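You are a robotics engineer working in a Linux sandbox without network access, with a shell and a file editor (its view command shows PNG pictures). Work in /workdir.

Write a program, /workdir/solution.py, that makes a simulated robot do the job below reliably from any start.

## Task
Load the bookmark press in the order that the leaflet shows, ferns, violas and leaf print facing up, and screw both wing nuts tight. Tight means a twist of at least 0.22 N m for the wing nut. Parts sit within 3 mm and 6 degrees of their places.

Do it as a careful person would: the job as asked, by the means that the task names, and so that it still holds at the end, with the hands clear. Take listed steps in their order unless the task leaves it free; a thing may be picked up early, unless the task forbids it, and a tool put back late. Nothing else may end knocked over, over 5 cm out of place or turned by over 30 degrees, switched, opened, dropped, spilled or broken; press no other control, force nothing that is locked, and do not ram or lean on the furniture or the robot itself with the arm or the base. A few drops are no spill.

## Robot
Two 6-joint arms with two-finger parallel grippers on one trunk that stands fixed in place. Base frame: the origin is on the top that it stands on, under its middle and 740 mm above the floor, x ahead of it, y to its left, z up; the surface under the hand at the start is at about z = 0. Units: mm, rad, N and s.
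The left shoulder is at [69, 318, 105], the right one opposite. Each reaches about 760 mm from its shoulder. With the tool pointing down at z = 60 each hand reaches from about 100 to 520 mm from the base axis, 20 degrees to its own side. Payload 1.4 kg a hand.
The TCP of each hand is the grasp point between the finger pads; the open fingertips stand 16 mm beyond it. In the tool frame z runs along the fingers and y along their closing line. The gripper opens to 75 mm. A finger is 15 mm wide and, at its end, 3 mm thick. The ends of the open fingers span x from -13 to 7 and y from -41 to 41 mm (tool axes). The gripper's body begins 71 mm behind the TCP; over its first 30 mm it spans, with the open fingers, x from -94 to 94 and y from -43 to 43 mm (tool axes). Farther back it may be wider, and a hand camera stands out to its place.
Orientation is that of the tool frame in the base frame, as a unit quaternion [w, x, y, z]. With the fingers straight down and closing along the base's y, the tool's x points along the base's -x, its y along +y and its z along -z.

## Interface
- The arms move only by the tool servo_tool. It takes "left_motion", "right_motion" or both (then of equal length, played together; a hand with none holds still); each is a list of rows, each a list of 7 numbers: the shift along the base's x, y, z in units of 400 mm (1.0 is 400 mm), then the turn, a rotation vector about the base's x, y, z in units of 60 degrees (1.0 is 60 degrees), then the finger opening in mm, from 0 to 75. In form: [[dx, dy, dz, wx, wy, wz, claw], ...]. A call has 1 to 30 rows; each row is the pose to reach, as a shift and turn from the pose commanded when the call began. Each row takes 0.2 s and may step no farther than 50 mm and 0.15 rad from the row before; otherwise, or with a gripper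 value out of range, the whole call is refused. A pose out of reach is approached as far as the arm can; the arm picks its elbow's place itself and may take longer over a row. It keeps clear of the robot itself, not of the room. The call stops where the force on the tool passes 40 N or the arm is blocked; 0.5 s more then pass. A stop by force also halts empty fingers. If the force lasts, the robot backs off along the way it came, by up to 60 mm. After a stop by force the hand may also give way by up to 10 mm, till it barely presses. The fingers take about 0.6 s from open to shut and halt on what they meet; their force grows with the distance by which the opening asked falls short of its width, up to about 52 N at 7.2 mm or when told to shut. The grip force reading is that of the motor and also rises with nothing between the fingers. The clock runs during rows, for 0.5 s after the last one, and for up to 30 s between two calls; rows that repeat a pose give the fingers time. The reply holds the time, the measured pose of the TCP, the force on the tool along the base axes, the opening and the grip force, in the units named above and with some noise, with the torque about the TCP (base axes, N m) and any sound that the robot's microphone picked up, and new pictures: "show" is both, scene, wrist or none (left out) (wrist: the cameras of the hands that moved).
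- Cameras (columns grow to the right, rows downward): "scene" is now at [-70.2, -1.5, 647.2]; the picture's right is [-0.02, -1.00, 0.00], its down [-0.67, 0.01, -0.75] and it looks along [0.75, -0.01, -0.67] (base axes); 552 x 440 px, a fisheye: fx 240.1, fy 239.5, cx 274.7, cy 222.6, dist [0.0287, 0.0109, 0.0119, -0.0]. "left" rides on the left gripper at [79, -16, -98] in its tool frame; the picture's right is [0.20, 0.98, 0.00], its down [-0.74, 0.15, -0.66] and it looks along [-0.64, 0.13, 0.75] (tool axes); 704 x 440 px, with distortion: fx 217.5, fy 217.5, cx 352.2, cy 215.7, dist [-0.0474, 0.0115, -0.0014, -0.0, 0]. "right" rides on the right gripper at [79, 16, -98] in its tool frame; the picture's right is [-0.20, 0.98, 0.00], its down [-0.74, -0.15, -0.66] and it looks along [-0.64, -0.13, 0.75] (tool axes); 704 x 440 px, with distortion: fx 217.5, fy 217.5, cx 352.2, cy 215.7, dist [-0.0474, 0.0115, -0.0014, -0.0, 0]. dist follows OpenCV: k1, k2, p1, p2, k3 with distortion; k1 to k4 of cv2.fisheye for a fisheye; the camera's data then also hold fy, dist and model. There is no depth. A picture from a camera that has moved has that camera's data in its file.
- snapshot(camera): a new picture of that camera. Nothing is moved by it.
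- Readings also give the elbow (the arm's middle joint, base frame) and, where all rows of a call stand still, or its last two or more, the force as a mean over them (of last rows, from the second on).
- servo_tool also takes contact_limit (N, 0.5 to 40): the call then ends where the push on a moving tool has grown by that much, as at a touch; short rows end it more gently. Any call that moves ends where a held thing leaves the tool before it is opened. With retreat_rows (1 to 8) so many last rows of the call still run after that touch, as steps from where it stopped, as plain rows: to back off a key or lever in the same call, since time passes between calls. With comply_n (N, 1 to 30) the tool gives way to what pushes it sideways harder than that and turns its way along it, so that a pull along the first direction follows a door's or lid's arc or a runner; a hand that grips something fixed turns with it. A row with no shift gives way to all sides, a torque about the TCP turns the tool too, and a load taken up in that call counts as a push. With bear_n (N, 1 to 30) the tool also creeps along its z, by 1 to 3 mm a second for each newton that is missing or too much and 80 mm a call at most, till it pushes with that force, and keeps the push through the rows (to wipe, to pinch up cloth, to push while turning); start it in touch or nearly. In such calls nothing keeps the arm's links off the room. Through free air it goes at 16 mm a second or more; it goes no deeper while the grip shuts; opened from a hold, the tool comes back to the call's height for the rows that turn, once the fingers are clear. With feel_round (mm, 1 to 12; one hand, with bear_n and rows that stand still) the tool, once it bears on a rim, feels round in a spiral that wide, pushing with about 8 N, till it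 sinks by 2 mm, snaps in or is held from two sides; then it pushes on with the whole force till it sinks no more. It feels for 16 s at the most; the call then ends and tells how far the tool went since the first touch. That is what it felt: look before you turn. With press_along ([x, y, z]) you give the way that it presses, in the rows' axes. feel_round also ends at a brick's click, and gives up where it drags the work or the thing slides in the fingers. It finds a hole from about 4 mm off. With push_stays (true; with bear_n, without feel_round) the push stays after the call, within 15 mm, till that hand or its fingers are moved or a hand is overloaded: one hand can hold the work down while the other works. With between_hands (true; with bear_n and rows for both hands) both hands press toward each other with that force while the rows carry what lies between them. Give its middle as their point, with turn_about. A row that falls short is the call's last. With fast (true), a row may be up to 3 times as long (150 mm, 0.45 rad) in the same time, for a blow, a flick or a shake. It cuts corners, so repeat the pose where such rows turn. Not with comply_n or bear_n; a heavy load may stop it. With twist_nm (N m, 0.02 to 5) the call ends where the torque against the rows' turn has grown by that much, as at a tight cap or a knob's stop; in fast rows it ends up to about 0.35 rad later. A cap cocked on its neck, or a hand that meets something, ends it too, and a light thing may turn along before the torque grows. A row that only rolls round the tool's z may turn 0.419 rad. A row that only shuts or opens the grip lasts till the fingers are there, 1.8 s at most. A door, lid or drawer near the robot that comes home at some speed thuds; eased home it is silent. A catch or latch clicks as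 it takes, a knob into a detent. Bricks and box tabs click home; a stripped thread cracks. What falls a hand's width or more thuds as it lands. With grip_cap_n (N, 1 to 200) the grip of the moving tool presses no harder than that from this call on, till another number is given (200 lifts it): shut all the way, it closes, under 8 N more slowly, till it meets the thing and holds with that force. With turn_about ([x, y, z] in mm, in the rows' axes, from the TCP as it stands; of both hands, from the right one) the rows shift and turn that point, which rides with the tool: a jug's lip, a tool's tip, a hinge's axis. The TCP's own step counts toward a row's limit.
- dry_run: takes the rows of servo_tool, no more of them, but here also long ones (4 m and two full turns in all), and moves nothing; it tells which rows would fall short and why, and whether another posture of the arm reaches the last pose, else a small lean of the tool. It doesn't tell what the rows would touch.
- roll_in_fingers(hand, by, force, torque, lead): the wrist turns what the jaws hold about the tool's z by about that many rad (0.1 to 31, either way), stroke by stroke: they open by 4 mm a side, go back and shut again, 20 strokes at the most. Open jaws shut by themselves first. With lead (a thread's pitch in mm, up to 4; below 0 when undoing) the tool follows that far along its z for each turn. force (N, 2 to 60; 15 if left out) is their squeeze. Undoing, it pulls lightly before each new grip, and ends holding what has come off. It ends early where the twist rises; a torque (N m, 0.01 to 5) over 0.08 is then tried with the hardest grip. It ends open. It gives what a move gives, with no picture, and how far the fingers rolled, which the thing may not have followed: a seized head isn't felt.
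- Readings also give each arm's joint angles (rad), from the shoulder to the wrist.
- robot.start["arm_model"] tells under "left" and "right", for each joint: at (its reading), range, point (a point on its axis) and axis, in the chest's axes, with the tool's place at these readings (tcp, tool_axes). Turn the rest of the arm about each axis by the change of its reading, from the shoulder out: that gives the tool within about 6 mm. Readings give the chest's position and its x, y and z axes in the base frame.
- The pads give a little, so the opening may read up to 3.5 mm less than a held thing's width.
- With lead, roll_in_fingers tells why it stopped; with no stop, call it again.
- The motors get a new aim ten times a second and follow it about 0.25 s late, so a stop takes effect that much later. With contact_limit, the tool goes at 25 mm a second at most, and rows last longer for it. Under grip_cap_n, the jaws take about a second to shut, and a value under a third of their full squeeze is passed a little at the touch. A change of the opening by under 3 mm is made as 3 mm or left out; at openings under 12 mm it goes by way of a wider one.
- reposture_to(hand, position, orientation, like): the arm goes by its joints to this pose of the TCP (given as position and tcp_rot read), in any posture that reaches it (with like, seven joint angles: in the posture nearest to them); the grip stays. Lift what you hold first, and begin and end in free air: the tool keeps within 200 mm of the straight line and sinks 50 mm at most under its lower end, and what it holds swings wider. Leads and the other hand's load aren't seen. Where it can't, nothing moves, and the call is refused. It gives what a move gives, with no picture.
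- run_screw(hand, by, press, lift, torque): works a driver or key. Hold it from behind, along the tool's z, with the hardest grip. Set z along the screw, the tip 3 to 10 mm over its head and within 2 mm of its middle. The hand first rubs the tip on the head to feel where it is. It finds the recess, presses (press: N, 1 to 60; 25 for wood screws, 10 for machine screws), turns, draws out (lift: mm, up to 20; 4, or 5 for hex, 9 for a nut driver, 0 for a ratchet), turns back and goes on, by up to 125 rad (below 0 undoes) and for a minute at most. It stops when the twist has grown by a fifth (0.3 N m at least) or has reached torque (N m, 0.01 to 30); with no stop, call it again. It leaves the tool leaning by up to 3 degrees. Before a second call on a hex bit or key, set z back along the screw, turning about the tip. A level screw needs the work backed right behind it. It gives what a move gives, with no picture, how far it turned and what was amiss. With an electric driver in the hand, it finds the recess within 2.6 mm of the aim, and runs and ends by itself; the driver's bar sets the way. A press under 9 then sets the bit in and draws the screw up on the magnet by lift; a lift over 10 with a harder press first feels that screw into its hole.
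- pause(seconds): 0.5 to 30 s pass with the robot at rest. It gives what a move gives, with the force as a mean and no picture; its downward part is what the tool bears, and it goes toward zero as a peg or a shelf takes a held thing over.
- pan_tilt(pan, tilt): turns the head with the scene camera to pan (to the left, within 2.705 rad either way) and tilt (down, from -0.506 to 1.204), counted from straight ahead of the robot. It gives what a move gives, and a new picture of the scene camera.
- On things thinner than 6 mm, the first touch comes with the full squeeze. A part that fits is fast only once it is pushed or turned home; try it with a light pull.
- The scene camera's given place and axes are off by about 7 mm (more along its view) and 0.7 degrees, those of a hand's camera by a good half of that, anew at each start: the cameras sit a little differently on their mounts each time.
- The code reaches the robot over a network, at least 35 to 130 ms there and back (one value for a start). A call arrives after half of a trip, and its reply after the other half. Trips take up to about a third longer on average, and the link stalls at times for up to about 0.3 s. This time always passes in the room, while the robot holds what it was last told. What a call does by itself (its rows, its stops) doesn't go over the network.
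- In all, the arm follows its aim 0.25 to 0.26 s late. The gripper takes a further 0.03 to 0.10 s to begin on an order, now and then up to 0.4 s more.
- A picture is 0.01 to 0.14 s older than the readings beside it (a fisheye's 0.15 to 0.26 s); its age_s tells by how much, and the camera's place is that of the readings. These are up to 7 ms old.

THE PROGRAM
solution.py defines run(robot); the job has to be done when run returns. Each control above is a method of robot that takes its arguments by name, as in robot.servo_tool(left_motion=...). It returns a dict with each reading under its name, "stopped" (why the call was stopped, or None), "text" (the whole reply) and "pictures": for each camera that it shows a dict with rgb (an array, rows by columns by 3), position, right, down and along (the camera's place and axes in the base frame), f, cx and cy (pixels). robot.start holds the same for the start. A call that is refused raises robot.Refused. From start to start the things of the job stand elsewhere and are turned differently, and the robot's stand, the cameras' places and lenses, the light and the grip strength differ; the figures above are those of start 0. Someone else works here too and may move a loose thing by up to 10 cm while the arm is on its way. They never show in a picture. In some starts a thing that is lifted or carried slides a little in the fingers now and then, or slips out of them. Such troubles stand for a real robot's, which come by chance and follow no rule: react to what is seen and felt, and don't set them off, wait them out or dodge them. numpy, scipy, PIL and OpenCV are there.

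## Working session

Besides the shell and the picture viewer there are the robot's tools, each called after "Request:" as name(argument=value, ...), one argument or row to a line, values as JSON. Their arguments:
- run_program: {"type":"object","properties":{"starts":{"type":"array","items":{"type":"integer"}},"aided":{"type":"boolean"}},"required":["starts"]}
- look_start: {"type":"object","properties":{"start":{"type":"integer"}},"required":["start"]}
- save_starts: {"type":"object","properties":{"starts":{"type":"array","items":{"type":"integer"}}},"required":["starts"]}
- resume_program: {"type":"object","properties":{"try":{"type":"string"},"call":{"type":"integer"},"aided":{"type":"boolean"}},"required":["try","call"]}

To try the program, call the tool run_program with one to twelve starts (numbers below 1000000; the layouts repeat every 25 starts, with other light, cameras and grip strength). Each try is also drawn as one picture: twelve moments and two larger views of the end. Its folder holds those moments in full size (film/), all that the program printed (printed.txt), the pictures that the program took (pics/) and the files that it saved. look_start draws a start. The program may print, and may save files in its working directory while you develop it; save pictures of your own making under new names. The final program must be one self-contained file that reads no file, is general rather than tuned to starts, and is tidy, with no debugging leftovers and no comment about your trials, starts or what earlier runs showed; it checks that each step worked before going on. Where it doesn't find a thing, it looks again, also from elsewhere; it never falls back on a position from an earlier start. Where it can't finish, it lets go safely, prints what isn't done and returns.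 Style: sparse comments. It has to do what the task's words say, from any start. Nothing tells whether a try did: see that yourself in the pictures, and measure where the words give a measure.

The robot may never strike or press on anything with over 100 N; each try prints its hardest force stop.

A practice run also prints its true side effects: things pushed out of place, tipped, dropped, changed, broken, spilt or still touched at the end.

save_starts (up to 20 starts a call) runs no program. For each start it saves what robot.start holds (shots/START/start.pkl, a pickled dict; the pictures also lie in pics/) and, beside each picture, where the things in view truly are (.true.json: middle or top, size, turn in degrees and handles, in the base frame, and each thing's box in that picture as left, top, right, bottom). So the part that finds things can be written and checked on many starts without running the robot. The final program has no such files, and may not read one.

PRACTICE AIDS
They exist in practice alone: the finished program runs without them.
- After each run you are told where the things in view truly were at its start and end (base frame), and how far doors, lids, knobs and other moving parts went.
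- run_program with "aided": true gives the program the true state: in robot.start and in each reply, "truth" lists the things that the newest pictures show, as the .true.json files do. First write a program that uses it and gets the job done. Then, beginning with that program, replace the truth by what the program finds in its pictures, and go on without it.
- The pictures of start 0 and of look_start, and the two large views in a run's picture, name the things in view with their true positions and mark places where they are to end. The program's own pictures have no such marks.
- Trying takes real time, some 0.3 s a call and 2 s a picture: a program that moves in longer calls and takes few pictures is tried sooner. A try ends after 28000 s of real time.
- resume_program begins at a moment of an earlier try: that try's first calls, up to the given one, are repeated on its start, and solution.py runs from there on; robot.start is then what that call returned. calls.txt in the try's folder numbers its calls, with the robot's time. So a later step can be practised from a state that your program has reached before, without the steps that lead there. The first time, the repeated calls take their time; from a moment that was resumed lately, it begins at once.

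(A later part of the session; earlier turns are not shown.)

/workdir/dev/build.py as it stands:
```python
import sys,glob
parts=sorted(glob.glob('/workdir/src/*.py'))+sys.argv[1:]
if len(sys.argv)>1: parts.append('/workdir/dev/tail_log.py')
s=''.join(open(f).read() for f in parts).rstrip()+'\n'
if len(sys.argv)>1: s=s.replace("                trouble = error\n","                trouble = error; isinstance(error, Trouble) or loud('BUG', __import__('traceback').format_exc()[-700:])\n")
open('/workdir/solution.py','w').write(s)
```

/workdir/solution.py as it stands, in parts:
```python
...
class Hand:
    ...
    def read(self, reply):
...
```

Request:
run_program(
  starts=[176,190,179,183,196],
  aided=true,
)

```text
start 176: the program ran to its end; ended at 3948 s after 1684 calls; force stops 0; side effects: yd washer is still touched; picture: runs/060_start176/film.png
truly, at the start (base frame, mm): bookmark press base middle [277.0, 88.0, 29.0], turned -87.0 degrees; fern blotter middle [329.0, 334.0, 18.0], turned 7.0 degrees; corrugated spacer middle [353.0, -92.0, 18.0], turned -18.0 degrees; viola blotter middle [340.0, 255.0, 18.0], turned 7.0 degrees; corrugated spacer middle [319.0, 413.0, 18.0], turned 7.0 degrees; press top board middle [394.0, -236.0, 9.0], turned -134.0 degrees; wide washer middle [380.0, 101.0, 19.0], turned -89.0 degrees; wide washer middle [381.0, 57.0, 19.0], turned -89.0 degrees; wing nut middle [205.0, 136.0, 9.0], turned -60.0 degrees; wing nut middle [199.0, -1.0, 9.0], turned -70.0 degrees; blotter rest middle [329.0, 334.0, 8.0], turned -83.0 degrees; press board rest middle [341.0, -130.0, 8.0], turned -108.0 degrees; wing nut board middle [381.0, 79.0, 10.0], turned -89.0 degrees; leaflet middle [624.0, 72.0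, 133.0], turned -94.0 degrees; yard pilea middle [677.0, -495.0, 98.0], turned -162.0 degrees
truly, at the end (base frame, mm): bookmark press base middle [279.0, 88.0, 29.0], turned -89.0 degrees; fern blotter middle [280.0, 87.0, 20.0], turned -89.0 degrees; corrugated spacer middle [280.0, 89.0, 32.0], turned -89.0 degrees; viola blotter middle [280.0, 89.0, 28.0], turned 91.0 degrees; corrugated spacer middle [279.0, 88.0, 24.0], turned -89.0 degrees; press top board middle [279.0, 87.0, 40.0], turned -89.0 degrees; wide washer middle [346.0, 142.0, 86.0], turned 129.0 degrees; wide washer middle [374.0, 51.0, 19.0], turned -89.0 degrees; wing nut middle [203.0, 141.0, 8.0], turned -52.0 degrees; wing nut middle [199.0, -1.0, 9.0], turned -70.0 degrees; wing nut board middle [383.0, 77.0, 10.0], turned -90.0 degrees; blotter rest middle [330.0, 381.0, 8.0], turned -88.0 degrees; leaflet middle [624.0, 72.0, 133.0], turned -94.0 degrees; press board rest middle [341.0, -136.0, 8.0], turned -106.0 degrees
#74 DROP fern [0.2 -71.3 77.5]
#76 TROUBLE test drop _aside/thread_on/lay/attempt/run
#80 search fern
#125 DROP spacer [25.6 44.3 75.1]
#127 TROUBLE test drop _aside/thread_on/lay/attempt/run
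#131 search spacer
#175 DROP viola [32.0 48.6 76.9]
#177 TROUBLE test drop _aside/thread_on/lay/attempt/run
#181 search viola
#197 TROUBLE the left arm was stopped: stopped in row 6 (left hand): the held thing left the tool; the commanded pose is now the measured one run/_logged_run/glide/pick_up/fetch
#201 search viola
#220 TROUBLE the fingers missed the viola pick_up/fetch/thread_on/lay/attempt
#229 drag viola True
#320 DROP top [2.2 -69.7 85.0]
#322 TROUBLE test drop _aside/thread_on/lay/attempt/run
#326 search top
#345 drag top True
#359 drag top True
#370 drag top True
#425 search washer
#435 search washer
#700 TROUBLE a washer cannot be found search/confirm/hover/pick_up/fetch
#700 search washer
#915 TROUBLE a washer cannot be found search/gather/lay/attempt/run
#915 search washer
#1182 TROUBLE a washer cannot be found search/gather/lay/attempt/run
#1182 search washer
#1420 TROUBLE a washer cannot be found search/gather/lay/attempt/run
#1420 search washer
#1651 DROP washer [82.2 11.4 70.5]
#1653 TROUBLE test drop _aside/thread_on/lay/attempt/run
#1657 search washer
cpu 1087 MB 2072

start 190: the program ran to its end; ended at 1144 s after 548 calls; force stops 0; side effects: none; picture: runs/060_start190/film.png
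truly, at the start (base frame, mm): bookmark press base middle [279.0, 300.0, 29.0], turned -90.0 degrees; fern blotter middle [248.0, 595.0, 18.0], turned -29.0 degrees; corrugated spacer middle [342.0, 87.0, 18.0], turned -22.0 degrees; viola blotter middle [208.0, 526.0, 18.0], turned -29.0 degrees; corrugated spacer middle [287.0, 665.0, 18.0], turned -29.0 degrees; press top board middle [292.0, 10.0, 22.0], turned 149.0 degrees; wide washer middle [406.0, 331.0, 19.0], turned -105.0 degrees; wide washer middle [394.0, 289.0, 19.0], turned -105.0 degrees; wing nut middle [410.0, 202.0, 8.0], turned 110.0 degrees; wing nut middle [223.0, 336.0, 9.0], turned 93.0 degrees; wing nut board middle [400.0, 310.0, 10.0], turned -105.0 degrees; leaflet middle [587.0, 369.0, 133.0], turned -84.0 degrees; press board rest middle [327.0, 50.0, 8.0], turned -112.0 degrees; yard pilea middle [677.0, -295.0, 98.0], turned -162.0 degrees; blotter rest middle [248.0, 595.0, 8.0], turned -119.0 degrees
truly, at the end (base frame, mm): bookmark press base middle [279.0, 300.0, 29.0], turned -90.0 degrees; fern blotter middle [279.0, 300.0, 20.0], turned 90.0 degrees; corrugated spacer middle [280.0, 300.0, 32.0], turned -90.0 degrees; viola blotter middle [280.0, 301.0, 28.0], turned 90.0 degrees; corrugated spacer middle [279.0, 301.0, 24.0], turned -89.0 degrees; press top board middle [190.0, 298.0, 6.0], turned -85.0 degrees; wing nut middle [410.0, 202.0, 8.0], turned 110.0 degrees; wing nut middle [225.0, 334.0, 8.0], turned 94.0 degrees; press board rest middle [327.0, 50.0, 8.0], turned -112.0 degrees; yard pilea middle [677.0, -295.0, 98.0], turned -162.0 degrees
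#54 DROP fern [0.7 68.6 90.2]
#56 TROUBLE test drop _aside/thread_on/lay/attempt/run
#60 search fern
#103 DROP spacer [-2.2 -68.6 90.9]
#105 TROUBLE test drop _aside/thread_on/lay/attempt/run
#109 search spacer
#153 TROUBLE the left arm was stopped: stopped in row 7 (left hand): the held thing left the tool; the commanded pose is now the measured one run/_logged_run/glide/pick_up/fetch
#157 search viola
#176 DROP viola [0.1 -62.8 86.9]
#178 TROUBLE test drop _aside/thread_on/lay/attempt/run
#182 search viola
#200 drag viola True
#255 search spacer
#299 DROP top [1.6 17.7 83.5]
#301 TROUBLE test drop _aside/thread_on/lay/attempt/run
#305 search top
#342 TROUBLE a top cannot be found search/gather/lay/attempt/run
#342 search top
#375 TROUBLE a top cannot be found search/gather/lay/attempt/run
#375 search top
#410 TROUBLE a top cannot be found search/gather/lay/attempt/run
#410 search top
#444 TROUBLE a top cannot be found search/gather/lay/attempt/run
#444 search top
#479 TROUBLE a top cannot be found search/gather/lay/attempt/run
#479 search top
#512 TROUBLE a top cannot be found search/gather/lay/attempt/run
#512 search top
#546 TROUBLE a top cannot be found search/gather/lay/attempt/run
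Stopped because a top cannot be found. Not done: lay on the top, put on a washer, put on a washer, screw a wing nut tight, screw a wing nut tight, put the press back.
cpu 196 MB 688

start 179: the program ran to its end; ended at 4312 s after 1801 calls; force stops 0; side effects: none; picture: runs/060_start179/film.png
truly, at the start (base frame, mm): bookmark press base middle [285.0, -94.0, 29.0], turned -93.0 degrees; fern blotter middle [232.0, 179.0, 18.0], turned -14.0 degrees; corrugated spacer middle [298.0, -289.0, 18.0], turned 9.0 degrees; viola blotter middle [212.0, 102.0, 18.0], turned -14.0 degrees; corrugated spacer middle [251.0, 257.0, 18.0], turned -14.0 degrees; press top board middle [238.0, -367.0, 20.0], turned -12.0 degrees; wide washer middle [388.0, -35.0, 19.0], turned -86.0 degrees; wide washer middle [391.0, -79.0, 19.0], turned -86.0 degrees; wing nut middle [190.0, -140.0, 9.0], turned 164.0 degrees; wing nut middle [433.0, -44.0, 9.0], turned 36.0 degrees; press board rest middle [304.0, -329.0, 8.0], turned -81.0 degrees; blotter rest middle [232.0, 179.0, 8.0], turned -104.0 degrees; wing nut board middle [389.0, -57.0, 10.0], turned -86.0 degrees; leaflet middle [615.0, -107.0, 133.0], turned -81.0 degrees; yard pothos middle [687.0, 505.0, 87.0], turned -95.0 degrees
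truly, at the end (base frame, mm): bookmark press base middle [284.0, -94.0, 29.0], turned -92.0 degrees; fern blotter middle [285.0, -95.0, 20.0], turned -92.0 degrees; corrugated spacer middle [284.0, -95.0, 24.0], turned 88.0 degrees; viola blotter middle [284.0, -95.0, 28.0], turned -92.0 degrees; corrugated spacer middle [284.0, -95.0, 32.0], turned -92.0 degrees; press top board middle [284.0, -95.0, 40.0], turned 88.0 degrees; wide washer middle [287.0, -12.0, 48.0], turned 36.0 degrees; wide washer middle [302.0, -16.0, 47.0], turned 58.0 degrees; wing nut middle [190.0, -140.0, 9.0], turned 164.0 degrees; wing nut middle [436.0, -42.0, 8.0], turned 37.0 degrees; blotter rest middle [232.0, 179.0, 8.0], turned -104.0 degrees; wing nut board middle [394.0, -60.0, 10.0], turned -86.0 degrees; yard pothos middle [687.0, 505.0, 87.0], turned -95.0 degrees
#84 DROP fern [-6.3 -76.1 91.7]
#86 TROUBLE test drop _aside/thread_on/lay/attempt/run
#90 search fern
#133 DROP spacer [-2.8 -71.1 89.2]
#135 TROUBLE test drop _aside/thread_on/lay/attempt/run
#139 search spacer
#206 DROP viola [-0.9 -28.0 79.8]
#208 TROUBLE test drop _aside/thread_on/lay/attempt/run
#212 search viola
#237 drag viola True
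#240 drag viola False
#240 TROUBLE the viola cannot be taken fetch/thread_on/lay/attempt/run
#242 search viola
#361 DROP top [0.3 5.6 80.2]
#363 TROUBLE test drop _aside/thread_on/lay/attempt/run
#367 search top
#406 search washer
#432 DROP washer [83.7 -4.0 68.1]
#434 TROUBLE test drop _aside/thread_on/lay/attempt/run
#438 search washer
#466 search washer
#480 TROUBLE the fingers missed the washer pick_up/fetch/thread_on/lay/attempt
#489 search washer
#752 search washer
#1000 drag washer False
#1000 TROUBLE the washer cannot be taken fetch/thread_on/lay/attempt/run
#1000 search washer
#1013 drag washer False
#1013 TROUBLE the washer cannot be taken fetch/thread_on/lay/attempt/run
#1013 search washer
#1035 drag washer False
#1035 TROUBLE the washer cannot be taken fetch/thread_on/lay/attempt/run
#1035 search washer
#1205 drag washer False
#1205 TROUBLE the washer cannot be taken fetch/thread_on/lay/attempt/run
#1205 search washer
#1265 search washer
#1335 drag washer False
#1335 TROUBLE the washer cannot be taken fetch/thread_on/lay/attempt/run
#1335 search washer
#1603 TROUBLE a washer cannot be found search/gather/lay/attempt/run
#1603 search washer
#1788 drag washer False
#1788 TROUBLE the washer cannot be taken fetch/thread_on/lay/attempt/run
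#1788 search washer
#1799 drag washer False
#1799 TROUBLE the washer cannot be taken fetch/thread_on/lay/attempt/run
Stopped because the washer cannot be taken. Not done: put on a washer, screw a wing nut tight, screw a wing nut tight, put the press back.
cpu 1279 MB 2158

start 183: the program ran to its end; ended at 815 s after 483 calls; force stops 0; side effects: none; picture: runs/060_start183/film.png
truly, at the start (base frame, mm): bookmark press base middle [337.0, -218.0, 29.0], turned -41.0 degrees; fern blotter middle [245.0, 29.0, 18.0], turned 41.0 degrees; corrugated spacer middle [422.0, -410.0, 18.0], turned 72.0 degrees; viola blotter middle [298.0, -31.0, 18.0], turned 41.0 degrees; corrugated spacer middle [193.0, 89.0, 18.0], turned 41.0 degrees; press top board middle [498.0, -434.0, 22.0], turned 72.0 degrees; wide washer middle [387.0, -148.0, 19.0], turned -44.0 degrees; wide washer middle [418.0, -178.0, 19.0], turned -44.0 degrees; wing nut middle [187.0, -217.0, 9.0], turned 120.0 degrees; wing nut middle [494.0, -152.0, 9.0], turned 15.0 degrees; wing nut board middle [403.0, -163.0, 10.0], turned -44.0 degrees; press board rest middle [460.0, -422.0, 8.0], turned -18.0 degrees; yard pothos middle [199.0, 489.0, 87.0], turned -50.0 degrees; blotter rest middle [245.0, 29.0, 8.0], turned -49.0 degrees; leaflet middle [576.0, 9.0, 133.0], turned -44.0 degrees
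truly, at the end (base frame, mm): bookmark press base middle [337.0, -219.0, 29.0], turned -41.0 degrees; fern blotter middle [338.0, -219.0, 20.0], turned -41.0 degrees; corrugated spacer middle [337.0, -218.0, 32.0], turned -40.0 degrees; viola blotter middle [337.0, -219.0, 28.0], turned 139.0 degrees; corrugated spacer middle [338.0, -219.0, 24.0], turned -41.0 degrees; press top board middle [337.0, -218.0, 40.0], turned -40.0 degrees; wide washer middle [399.0, -271.0, 47.0], turned 111.0 degrees; wide washer middle [275.0, -165.0, 47.0], turned -94.0 degrees; wing nut middle [189.0, -218.0, 7.0], turned 119.0 degrees; wing nut middle [494.0, -152.0, 9.0], turned 15.0 degrees; wing nut board middle [402.0, -164.0, 10.0], turned -43.0 degrees; press board rest middle [460.0, -422.0, 8.0], turned -18.0 degrees; yard pothos middle [199.0, 489.0, 87.0], turned -50.0 degrees; blotter rest middle [245.0, 29.0, 8.0], turned -49.0 degrees; leaflet middle [576.0, 9.0, 133.0], turned -44.0 degrees
#60 DROP fern [-0.1 69.8 76.1]
#62 TROUBLE test drop _aside/thread_on/lay/attempt/run
#66 search fern
#81 TROUBLE the right arm was stopped: stopped in row 7 (right hand): the held thing left the tool; the commanded pose is now the measured one run/_logged_run/glide/pick_up/fetch
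#85 search fern
#106 TROUBLE the right arm was stopped: stopped in row 4 (right hand): the held thing left the tool; the commanded pose is now the measured one run/_logged_run/drive/travel/view_press
#110 search fern
#125 TROUBLE the right arm was stopped: stopped in row 7 (right hand): the held thing left the tool; the commanded pose is now the measured one run/_logged_run/glide/pick_up/fetch
#129 search fern
#174 DROP spacer [-32.0 69.7 88.8]
#176 TROUBLE test drop _aside/thread_on/lay/attempt/run
#180 search spacer
#223 DROP viola [0.8 53.7 75.7]
#225 TROUBLE test drop _aside/thread_on/lay/attempt/run
#229 search viola
#247 drag viola True
#261 drag viola True
#275 drag viola True
#333 search spacer
#373 DROP top [-30.7 70.1 84.6]
#375 TROUBLE test drop _aside/thread_on/lay/attempt/run
#379 search top
#421 DROP washer [114.1 36.0 75.2]
#423 TROUBLE test drop _aside/thread_on/lay/attempt/run
#427 search washer
The press is loaded and both wing nuts are tight.
cpu 132 MB 641

start 196: the program ran to its end; ended at 2321 s after 1121 calls; force stops 0; side effects: none; picture: runs/060_start196/film.png
truly, at the start (base frame, mm): bookmark press base middle [146.0, 73.0, 29.0], turned 1.0 degrees; fern blotter middle [280.0, 270.0, 18.0], turned -21.0 degrees; corrugated spacer middle [368.0, -173.0, 18.0], turned 15.0 degrees; viola blotter middle [251.0, 195.0, 18.0], turned -21.0 degrees; corrugated spacer middle [309.0, 345.0, 18.0], turned -21.0 degrees; press top board middle [462.0, -308.0, 17.0], turned -80.0 degrees; wing nut middle [305.0, -8.0, 9.0], turned -90.0 degrees; wing nut middle [457.0, 83.0, 9.0], turned -67.0 degrees; press board rest middle [378.0, -212.0, 8.0], turned -75.0 degrees; blotter rest middle [280.0, 270.0, 8.0],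 turned -111.0 degrees; wing nut board middle [348.0, -1.0, 10.0], turned -73.0 degrees; leaflet middle [635.0, -9.0, 133.0], turned -90.0 degrees; yard pothos middle [687.0, 605.0, 87.0], turned -95.0 degrees; yard pilea middle [677.0, -595.0, 98.0], turned -162.0 degrees
truly, at the end (base frame, mm): bookmark press base middle [217.0, 52.0, 29.0], turned -58.0 degrees; fern blotter middle [216.0, 51.0, 20.0], turned -58.0 degrees; corrugated spacer middle [217.0, 52.0, 24.0], turned 122.0 degrees; viola blotter middle [217.0, 52.0, 28.0], turned -58.0 degrees; corrugated spacer middle [217.0, 52.0, 32.0], turned -58.0 degrees; press top board middle [217.0, 52.0, 40.0], turned 122.0 degrees; wide washer middle [259.0, -18.0, 48.0], turned -141.0 degrees; wide washer middle [263.0, -4.0, 47.0], turned -167.0 degrees; wing nut middle [305.0, -8.0, 9.0], turned -90.0 degrees; wing nut middle [457.0, 83.0, 9.0], turned -67.0 degrees; wing nut board middle [348.0, -1.0, 10.0], turned -73.0 degrees; blotter rest middle [280.0, 270.0, 8.0], turned -111.0 degrees; press board rest middle [378.0, -212.0, 8.0], turned -75.0 degrees
E the left arm was stopped: stopped in row 6 (left hand): the held thing left the tool; the commanded pose is now the measured one run/_logged_run/glide/pick_up/fetch
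#84 search base
#110 moved press [69.3 -23.7 -0.1 0.1 -0.2 -58.9]
#122 DROP fern [-30.3 71.9 77.6]
#124 TROUBLE test drop _aside/thread_on/lay/attempt/run
#128 search fern
#173 DROP spacer [-22.6 -34.7 76.5]
#175 TROUBLE test drop _aside/thread_on/lay/attempt/run
#179 search spacer
#195 TROUBLE the spacer lies awkwardly in the fingers goal_for/thread_on/lay/attempt/run
#216 TROUBLE the right arm was stopped: stopped in row 6 (right hand): the held thing left the tool; the commanded pose is now the measured one run/_logged_run/glide/pick_up/fetch
#220 search spacer
#277 DROP viola [-30.0 71.2 89.6]
#279 TROUBLE test drop _aside/thread_on/lay/attempt/run
#283 search viola
#299 TROUBLE the viola lies awkwardly in the fingers goal_for/thread_on/lay/attempt/run
#351 drag spacer True
#364 drag spacer True
#380 drag spacer True
#384 drag spacer True
#399 drag spacer True
#413 drag spacer True
#416 TROUBLE the spacer cannot be taken fetch/thread_on/lay/attempt/run
#416 search spacer
#462 DROP top [2.8 -7.7 82.9]
#464 TROUBLE test drop _aside/thread_on/lay/attempt/run
#468 search top
#492 drag top True
#533 DROP washer [77.4 6.8 70.8]
#535 TROUBLE test drop _aside/thread_on/lay/attempt/run
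#539 search washer
#586 search washer
#638 drag washer False
#638 TROUBLE the washer cannot be taken fetch/thread_on/lay/attempt/run
#638 search washer
#665 drag washer False
#665 TROUBLE the washer cannot be taken fetch/thread_on/lay/attempt/run
#665 search washer
#692 drag washer False
#692 TROUBLE the washer cannot be taken fetch/thread_on/lay/attempt/run
#692 search washer
#854 drag washer False
#854 TROUBLE the washer cannot be taken fetch/thread_on/lay/attempt/run
#854 search washer
#880 drag washer False
#880 TROUBLE the washer cannot be taken fetch/thread_on/lay/attempt/run
#880 search washer
#892 drag washer False
#892 TROUBLE the washer cannot be taken fetch/thread_on/lay/attempt/run
#892 search washer
#939 search washer
#1022 drag washer True
#1022 drag washer False
#1022 TROUBLE the washer cannot be taken fetch/thread_on/lay/attempt/run
#1023 search washer
#1119 drag washer False
#1119 TROUBLE the washer cannot be taken fetch/thread_on/lay/attempt/run
Stopped because the washer cannot be taken. Not done: put on a washer, screw a wing nut tight, screw a wing nut tight, put the press back.
cpu 535 MB 1252
```

```bash
cd /workdir && python3 dev/build.py && wc solution.py && awk 'length>120' solution.py | head && wc -l src/* && python3 -c "import ast;ast.parse(open('solution.py').read())" && (python3 -m pyflakes solution.py || true)
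```

```text
  2532  15418 126575 solution.py
   177 src/a_geometry.py
   190 src/b_models.py
   200 src/c_vision.py
   201 src/d_search.py
   199 src/e_hand.py
   153 src/f_survey.py
   163 src/g_room.py
   118 src/h_watch.py
   317 src/i_find.py
   356 src/j_carry.py
   458 src/k_press.py
  2532 total
python3.13: No module named pyflakes
```

Request:
run_program(
  starts=[305,306,307,308,309],
)

```text
start 305: the program ran to its end; ended at 1266 s after 810 calls; force stops 0; side effects: none; picture: runs/061_start305/film.png
truly, at the start (base frame, mm): bookmark press base middle [163.0, 111.0, 29.0], turned 110.0 degrees; fern blotter middle [230.0, 375.0, 18.0], turned 5.0 degrees; corrugated spacer middle [202.0, -85.0, 18.0], turned 6.0 degrees; viola blotter middle [237.0, 296.0, 18.0], turned 5.0 degrees; corrugated spacer middle [224.0, 455.0, 18.0], turned 5.0 degrees; press top board middle [149.0, -160.0, 21.0], turned -17.0 degrees; wide washer middle [354.0, 55.0, 19.0], turned -91.0 degrees; wing nut middle [416.0, 197.0, 9.0], turned -12.0 degrees; wing nut middle [419.0, 27.0, 9.0], turned 106.0 degrees; blotter rest middle [230.0, 375.0, 8.0], turned -85.0 degrees; leaflet middle [603.0, 170.0, 133.0], turned -74.0 degrees; press board rest middle [206.0, -124.0, 8.0], turned -84.0 degrees; wing nut board middle [354.0, 33.0, 10.0], turned -91.0 degrees; yard pilea middle [677.0, -495.0, 98.0], turned -162.0 degrees
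truly, at the end (base frame, mm): bookmark press base middle [163.0, 112.0, 29.0], turned 119.0 degrees; fern blotter middle [163.0, 112.0, 20.0], turned -61.0 degrees; corrugated spacer middle [163.0, 112.0, 32.0], turned -61.0 degrees; corrugated spacer middle [164.0, 112.0, 24.0], turned -61.0 degrees; press top board middle [163.0, 112.0, 40.0], turned -61.0 degrees; wide washer middle [123.0, 183.0, 47.0], turned -40.0 degrees; wide washer middle [203.0, 40.0, 47.0], turned -110.0 degrees; wing nut middle [123.0, 184.0, 58.0], turned -52.0 degrees; wing nut middle [203.0, 40.0, 58.0], turned 9.0 degrees; wing nut board middle [354.0, 34.0, 10.0], turned -91.0 degrees; press board rest middle [206.0, -124.0, 8.0], turned -84.0 degrees; blotter rest middle [230.0, 375.0, 8.0], turned -85.0 degrees; yard pilea middle [677.0, -495.0, 98.0], turned -162.0 degrees; leaflet middle [603.0, 170.0, 133.0], turned -74.0 degrees
The press is loaded and both wing nuts are tight.

start 306: the program ran to its end; ended at 1391 s after 847 calls; force stops 0; side effects: none; picture: runs/061_start306/film.png
truly, at the start (base frame, mm): bookmark press base middle [345.0, 234.0, 29.0], turned -125.0 degrees; fern blotter middle [532.0, 443.0, 18.0], turned -58.0 degrees; corrugated spacer middle [261.0, 11.0, 18.0], turned -51.0 degrees; viola blotter middle [464.0, 400.0, 18.0], turned -58.0 degrees; corrugated spacer middle [600.0, 485.0, 18.0], turned -58.0 degrees; press top board middle [158.0, 34.0, 18.0], turned -57.0 degrees; wide washer middle [415.0, 182.0, 19.0], turned -135.0 degrees; wide washer middle [384.0, 151.0, 19.0], turned -135.0 degrees; wing nut middle [418.0, 77.0, 9.0], turned -159.0 degrees; wing nut board middle [400.0, 166.0, 10.0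], turned -135.0 degrees; blotter rest middle [532.0, 443.0, 8.0], turned -148.0 degrees; press board rest middle [230.0, -14.0, 8.0], turned -141.0 degrees; yard pilea middle [199.0, -475.0, 98.0], turned 153.0 degrees; leaflet middle [648.0, 47.0, 133.0], turned -144.0 degrees
truly, at the end (base frame, mm): bookmark press base middle [332.0, 241.0, 29.0], turned -126.0 degrees; fern blotter middle [332.0, 242.0, 20.0], turned -126.0 degrees; corrugated spacer middle [333.0, 242.0, 24.0], turned 54.0 degrees; viola blotter middle [332.0, 241.0, 28.0], turned 54.0 degrees; corrugated spacer middle [332.0, 242.0, 32.0], turned -126.0 degrees; press top board middle [333.0, 242.0, 40.0], turned 54.0 degrees; wide washer middle [284.0, 175.0, 47.0], turned 105.0 degrees; wide washer middle [380.0, 308.0, 47.0], turned -133.0 degrees; wing nut middle [284.0, 175.0, 58.0], turned -52.0 degrees; wing nut middle [380.0, 308.0, 58.0], turned 159.0 degrees; wing nut board middle [399.0, 166.0, 10.0], turned -135.0 degrees; press board rest middle [230.0, -14.0, 8.0], turned -141.0 degrees; yard pilea middle [199.0, -475.0, 98.0], turned 153.0 degrees; leaflet middle [648.0, 47.0, 133.0], turned -144.0 degrees; blotter rest middle [532.0, 443.0, 8.0], turned -148.0 degrees
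The press is loaded and both wing nuts are tight.

start 307: the program ran to its end; ended at 1249 s after 841 calls; force stops 0; side effects: none; picture: runs/061_start307/film.png
truly, at the start (base frame, mm): bookmark press base middle [281.0, 272.0, 29.0], turned -44.0 degrees; fern blotter middle [530.0, 446.0, 18.0], turned -25.0 degrees; corrugated spacer middle [255.0, 103.0, 18.0], turned -46.0 degrees; viola blotter middle [496.0, 374.0, 18.0], turned -25.0 degrees; corrugated spacer middle [564.0, 519.0, 18.0], turned -25.0 degrees; press top board middle [178.0, -59.0, 6.0], turned 139.0 degrees; wide washer middle [415.0, 182.0, 19.0], turned -143.0 degrees; wide washer middle [380.0, 155.0, 19.0], turned -143.0 degrees; wing nut middle [478.0, 168.0, 9.0], turned -85.0 degrees; wing nut middle [231.0, 228.0, 9.0], turned 85.0 degrees; wing nut board middle [398.0, 168.0, 10.0], turned -143.0 degrees; blotter rest middle [530.0, 446.0, 8.0], turned -115.0 degrees; press board rest middle [226.0, 75.0, 8.0], turned -136.0 degrees; leaflet middle [587.0, 45.0, 133.0], turned -131.0 degrees; yard pilea middle [199.0, -475.0, 98.0], turned 153.0 degrees
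truly, at the end (base frame, mm): bookmark press base middle [278.0, 283.0, 29.0], turned -51.0 degrees; fern blotter middle [278.0, 283.0, 20.0], turned -51.0 degrees; corrugated spacer middle [278.0, 282.0, 24.0], turned -51.0 degrees; viola blotter middle [278.0, 283.0, 28.0], turned -51.0 degrees; corrugated spacer middle [277.0, 283.0, 32.0], turned -51.0 degrees; press top board middle [278.0, 283.0, 40.0], turned 129.0 degrees; wide washer middle [330.0, 219.0, 47.0], turned 54.0 degrees; wide washer middle [227.0, 346.0, 47.0], turned -102.0 degrees; wing nut middle [227.0, 346.0, 58.0], turned 164.0 degrees; wing nut middle [330.0, 219.0, 58.0], turned 141.0 degrees; wing nut board middle [397.0, 169.0, 10.0], turned -143.0 degrees; press board rest middle [226.0, 75.0, 8.0], turned -136.0 degrees; leaflet middle [587.0, 45.0, 133.0], turned -131.0 degrees; yard pilea middle [199.0, -475.0, 98.0], turned 153.0 degrees; blotter rest middle [530.0, 446.0, 8.0], turned -115.0 degrees
The press is loaded and both wing nuts are tight.

start 308: the program ran to its end; ended at 1197 s after 731 calls; force stops 0; side effects: none; picture: runs/061_start308/film.png
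truly, at the start (base frame, mm): bookmark press base middle [337.0, -218.0, 29.0], turned -41.0 degrees; fern blotter middle [245.0, 29.0, 18.0], turned 41.0 degrees; corrugated spacer middle [422.0, -410.0, 18.0], turned 72.0 degrees; viola blotter middle [298.0, -31.0, 18.0], turned 41.0 degrees; corrugated spacer middle [193.0, 89.0, 18.0], turned 41.0 degrees; press top board middle [498.0, -434.0, 22.0], turned 72.0 degrees; wide washer middle [387.0, -148.0, 19.0], turned -44.0 degrees; wide washer middle [418.0, -178.0, 19.0], turned -44.0 degrees; wing nut middle [187.0, -217.0, 9.0], turned 120.0 degrees; wing nut middle [494.0, -152.0, 9.0], turned 15.0 degrees; wing nut board middle [403.0, -163.0, 10.0], turned -44.0 degrees; press board rest middle [460.0, -422.0, 8.0], turned -18.0 degrees; yard pothos middle [199.0, 489.0, 87.0], turned -50.0 degrees; blotter rest middle [245.0, 29.0, 8.0], turned -49.0 degrees; leaflet middle [576.0, 9.0, 133.0], turned -44.0 degrees
truly, at the end (base frame, mm): bookmark press base middle [336.0, -219.0, 29.0], turned -40.0 degrees; fern blotter middle [336.0, -219.0, 20.0], turned -40.0 degrees; corrugated spacer middle [336.0, -219.0, 24.0], turned -41.0 degrees; viola blotter middle [335.0, -219.0, 28.0], turned -41.0 degrees; corrugated spacer middle [336.0, -219.0, 32.0], turned -40.0 degrees; press top board middle [335.0, -219.0, 40.0], turned -40.0 degrees; wide washer middle [398.0, -272.0, 47.0], turned -94.0 degrees; wing nut middle [398.0, -272.0, 58.0], turned 155.0 degrees; wing nut middle [273.0, -166.0, 58.0], turned 7.0 degrees; wing nut board middle [403.0, -163.0, 10.0], turned -44.0 degrees; press board rest middle [460.0, -422.0, 8.0], turned -18.0 degrees; yard pothos middle [199.0, 489.0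, 87.0], turned -50.0 degrees; blotter rest middle [245.0, 29.0, 8.0], turned -49.0 degrees; leaflet middle [576.0, 9.0, 133.0], turned -44.0 degrees
The press is loaded and both wing nuts are tight.

start 309: the program ran to its end; ended at 1309 s after 799 calls; force stops 0; side effects: none; picture: runs/061_start309/film.png
truly, at the start (base frame, mm): bookmark press base middle [171.0, 113.0, 29.0], turned 180.0 degrees; fern blotter middle [307.0, 387.0, 18.0], turned -14.0 degrees; corrugated spacer middle [276.0, -51.0, 18.0], turned -12.0 degrees; viola blotter middle [288.0, 309.0, 18.0], turned -14.0 degrees; corrugated spacer middle [327.0, 465.0, 18.0], turned -14.0 degrees; press top board middle [360.0, -214.0, 6.0], turned 174.0 degrees; wide washer middle [350.0, 162.0, 19.0], turned -73.0 degrees; wide washer middle [363.0, 120.0, 19.0], turned -73.0 degrees; wing nut middle [334.0, 56.0, 8.0], turned 169.0 degrees; wing nut middle [230.0, 49.0, 9.0], turned -31.0 degrees; blotter rest middle [307.0, 387.0, 8.0], turned -104.0 degrees; wing nut board middle [357.0, 141.0, 10.0], turned -73.0 degrees; press board rest middle [268.0, -90.0, 8.0], turned -102.0 degrees; leaflet middle [569.0, 82.0, 133.0], turned -100.0 degrees; yard pilea middle [677.0, -495.0, 98.0], turned -162.0 degrees
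truly, at the end (base frame, mm): bookmark press base middle [186.0, 133.0, 29.0], turned 164.0 degrees; fern blotter middle [186.0, 133.0, 20.0], turned -16.0 degrees; corrugated spacer middle [186.0, 133.0, 32.0], turned -16.0 degrees; viola blotter middle [186.0, 133.0, 28.0], turned -16.0 degrees; corrugated spacer middle [186.0, 133.0, 24.0], turned -16.0 degrees; press top board middle [186.0, 133.0, 40.0], turned -16.0 degrees; wide washer middle [265.0, 111.0, 47.0], turned -139.0 degrees; wide washer middle [107.0, 157.0, 47.0], turned -99.0 degrees; wing nut middle [107.0, 156.0, 58.0], turned 69.0 degrees; wing nut middle [265.0, 110.0, 58.0], turned 102.0 degrees; press board rest middle [268.0, -90.0, 8.0], turned -102.0 degrees; wing nut board middle [356.0, 142.0, 10.0], turned -73.0 degrees; blotter rest middle [307.0, 387.0, 8.0], turned -104.0 degrees; leaflet middle [569.0, 82.0, 133.0], turned -100.0 degrees; yard pilea middle [677.0, -495.0, 98.0], turned -162.0 degrees
The press is loaded and both wing nuts are tight.
```

```bash
cd /workdir && cp solution.py /tmp/clean_v2.py && ls -la --time-style=full-iso runs/061_start30*/ | grep -E "film.png|calls.txt|start" ; uptime; free -m; nproc
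```

```text
runs/061_start305/:
-rw-r--r--  1 agent agent   18431 1970-01-01 00:00:00.000000000 +0000 calls.txt
-rw-r--r--  1 agent agent 1210456 1970-01-01 00:00:00.000000000 +0000 film.png
runs/061_start306/:
-rw-r--r--  1 agent agent   19284 1970-01-01 00:00:00.000000000 +0000 calls.txt
-rw-r--r--  1 agent agent 1387380 1970-01-01 00:00:00.000000000 +0000 film.png
runs/061_start307/:
-rw-r--r--  1 agent agent   19108 1970-01-01 00:00:00.000000000 +0000 calls.txt
-rw-r--r--  1 agent agent 1349869 1970-01-01 00:00:00.000000000 +0000 film.png
runs/061_start308/:
-rw-r--r--  1 agent agent   16599 1970-01-01 00:00:00.000000000 +0000 calls.txt
-rw-r--r--  1 agent agent 1451511 1970-01-01 00:00:00.000000000 +0000 film.png
runs/061_start309/:
-rw-r--r--  1 agent agent   18149 1970-01-01 00:00:00.000000000 +0000 calls.txt
-rw-r--r--  1 agent agent 1201410 1970-01-01 00:00:00.000000000 +0000 film.png
 12:14:08 up 15:20,  0 users,  load average: 0.00, 0.00, 0.05
               total        used        free      shared  buff/cache   available
Mem:            3984         262        3782          13         126        3721
Swap:              0           0           0
2
```

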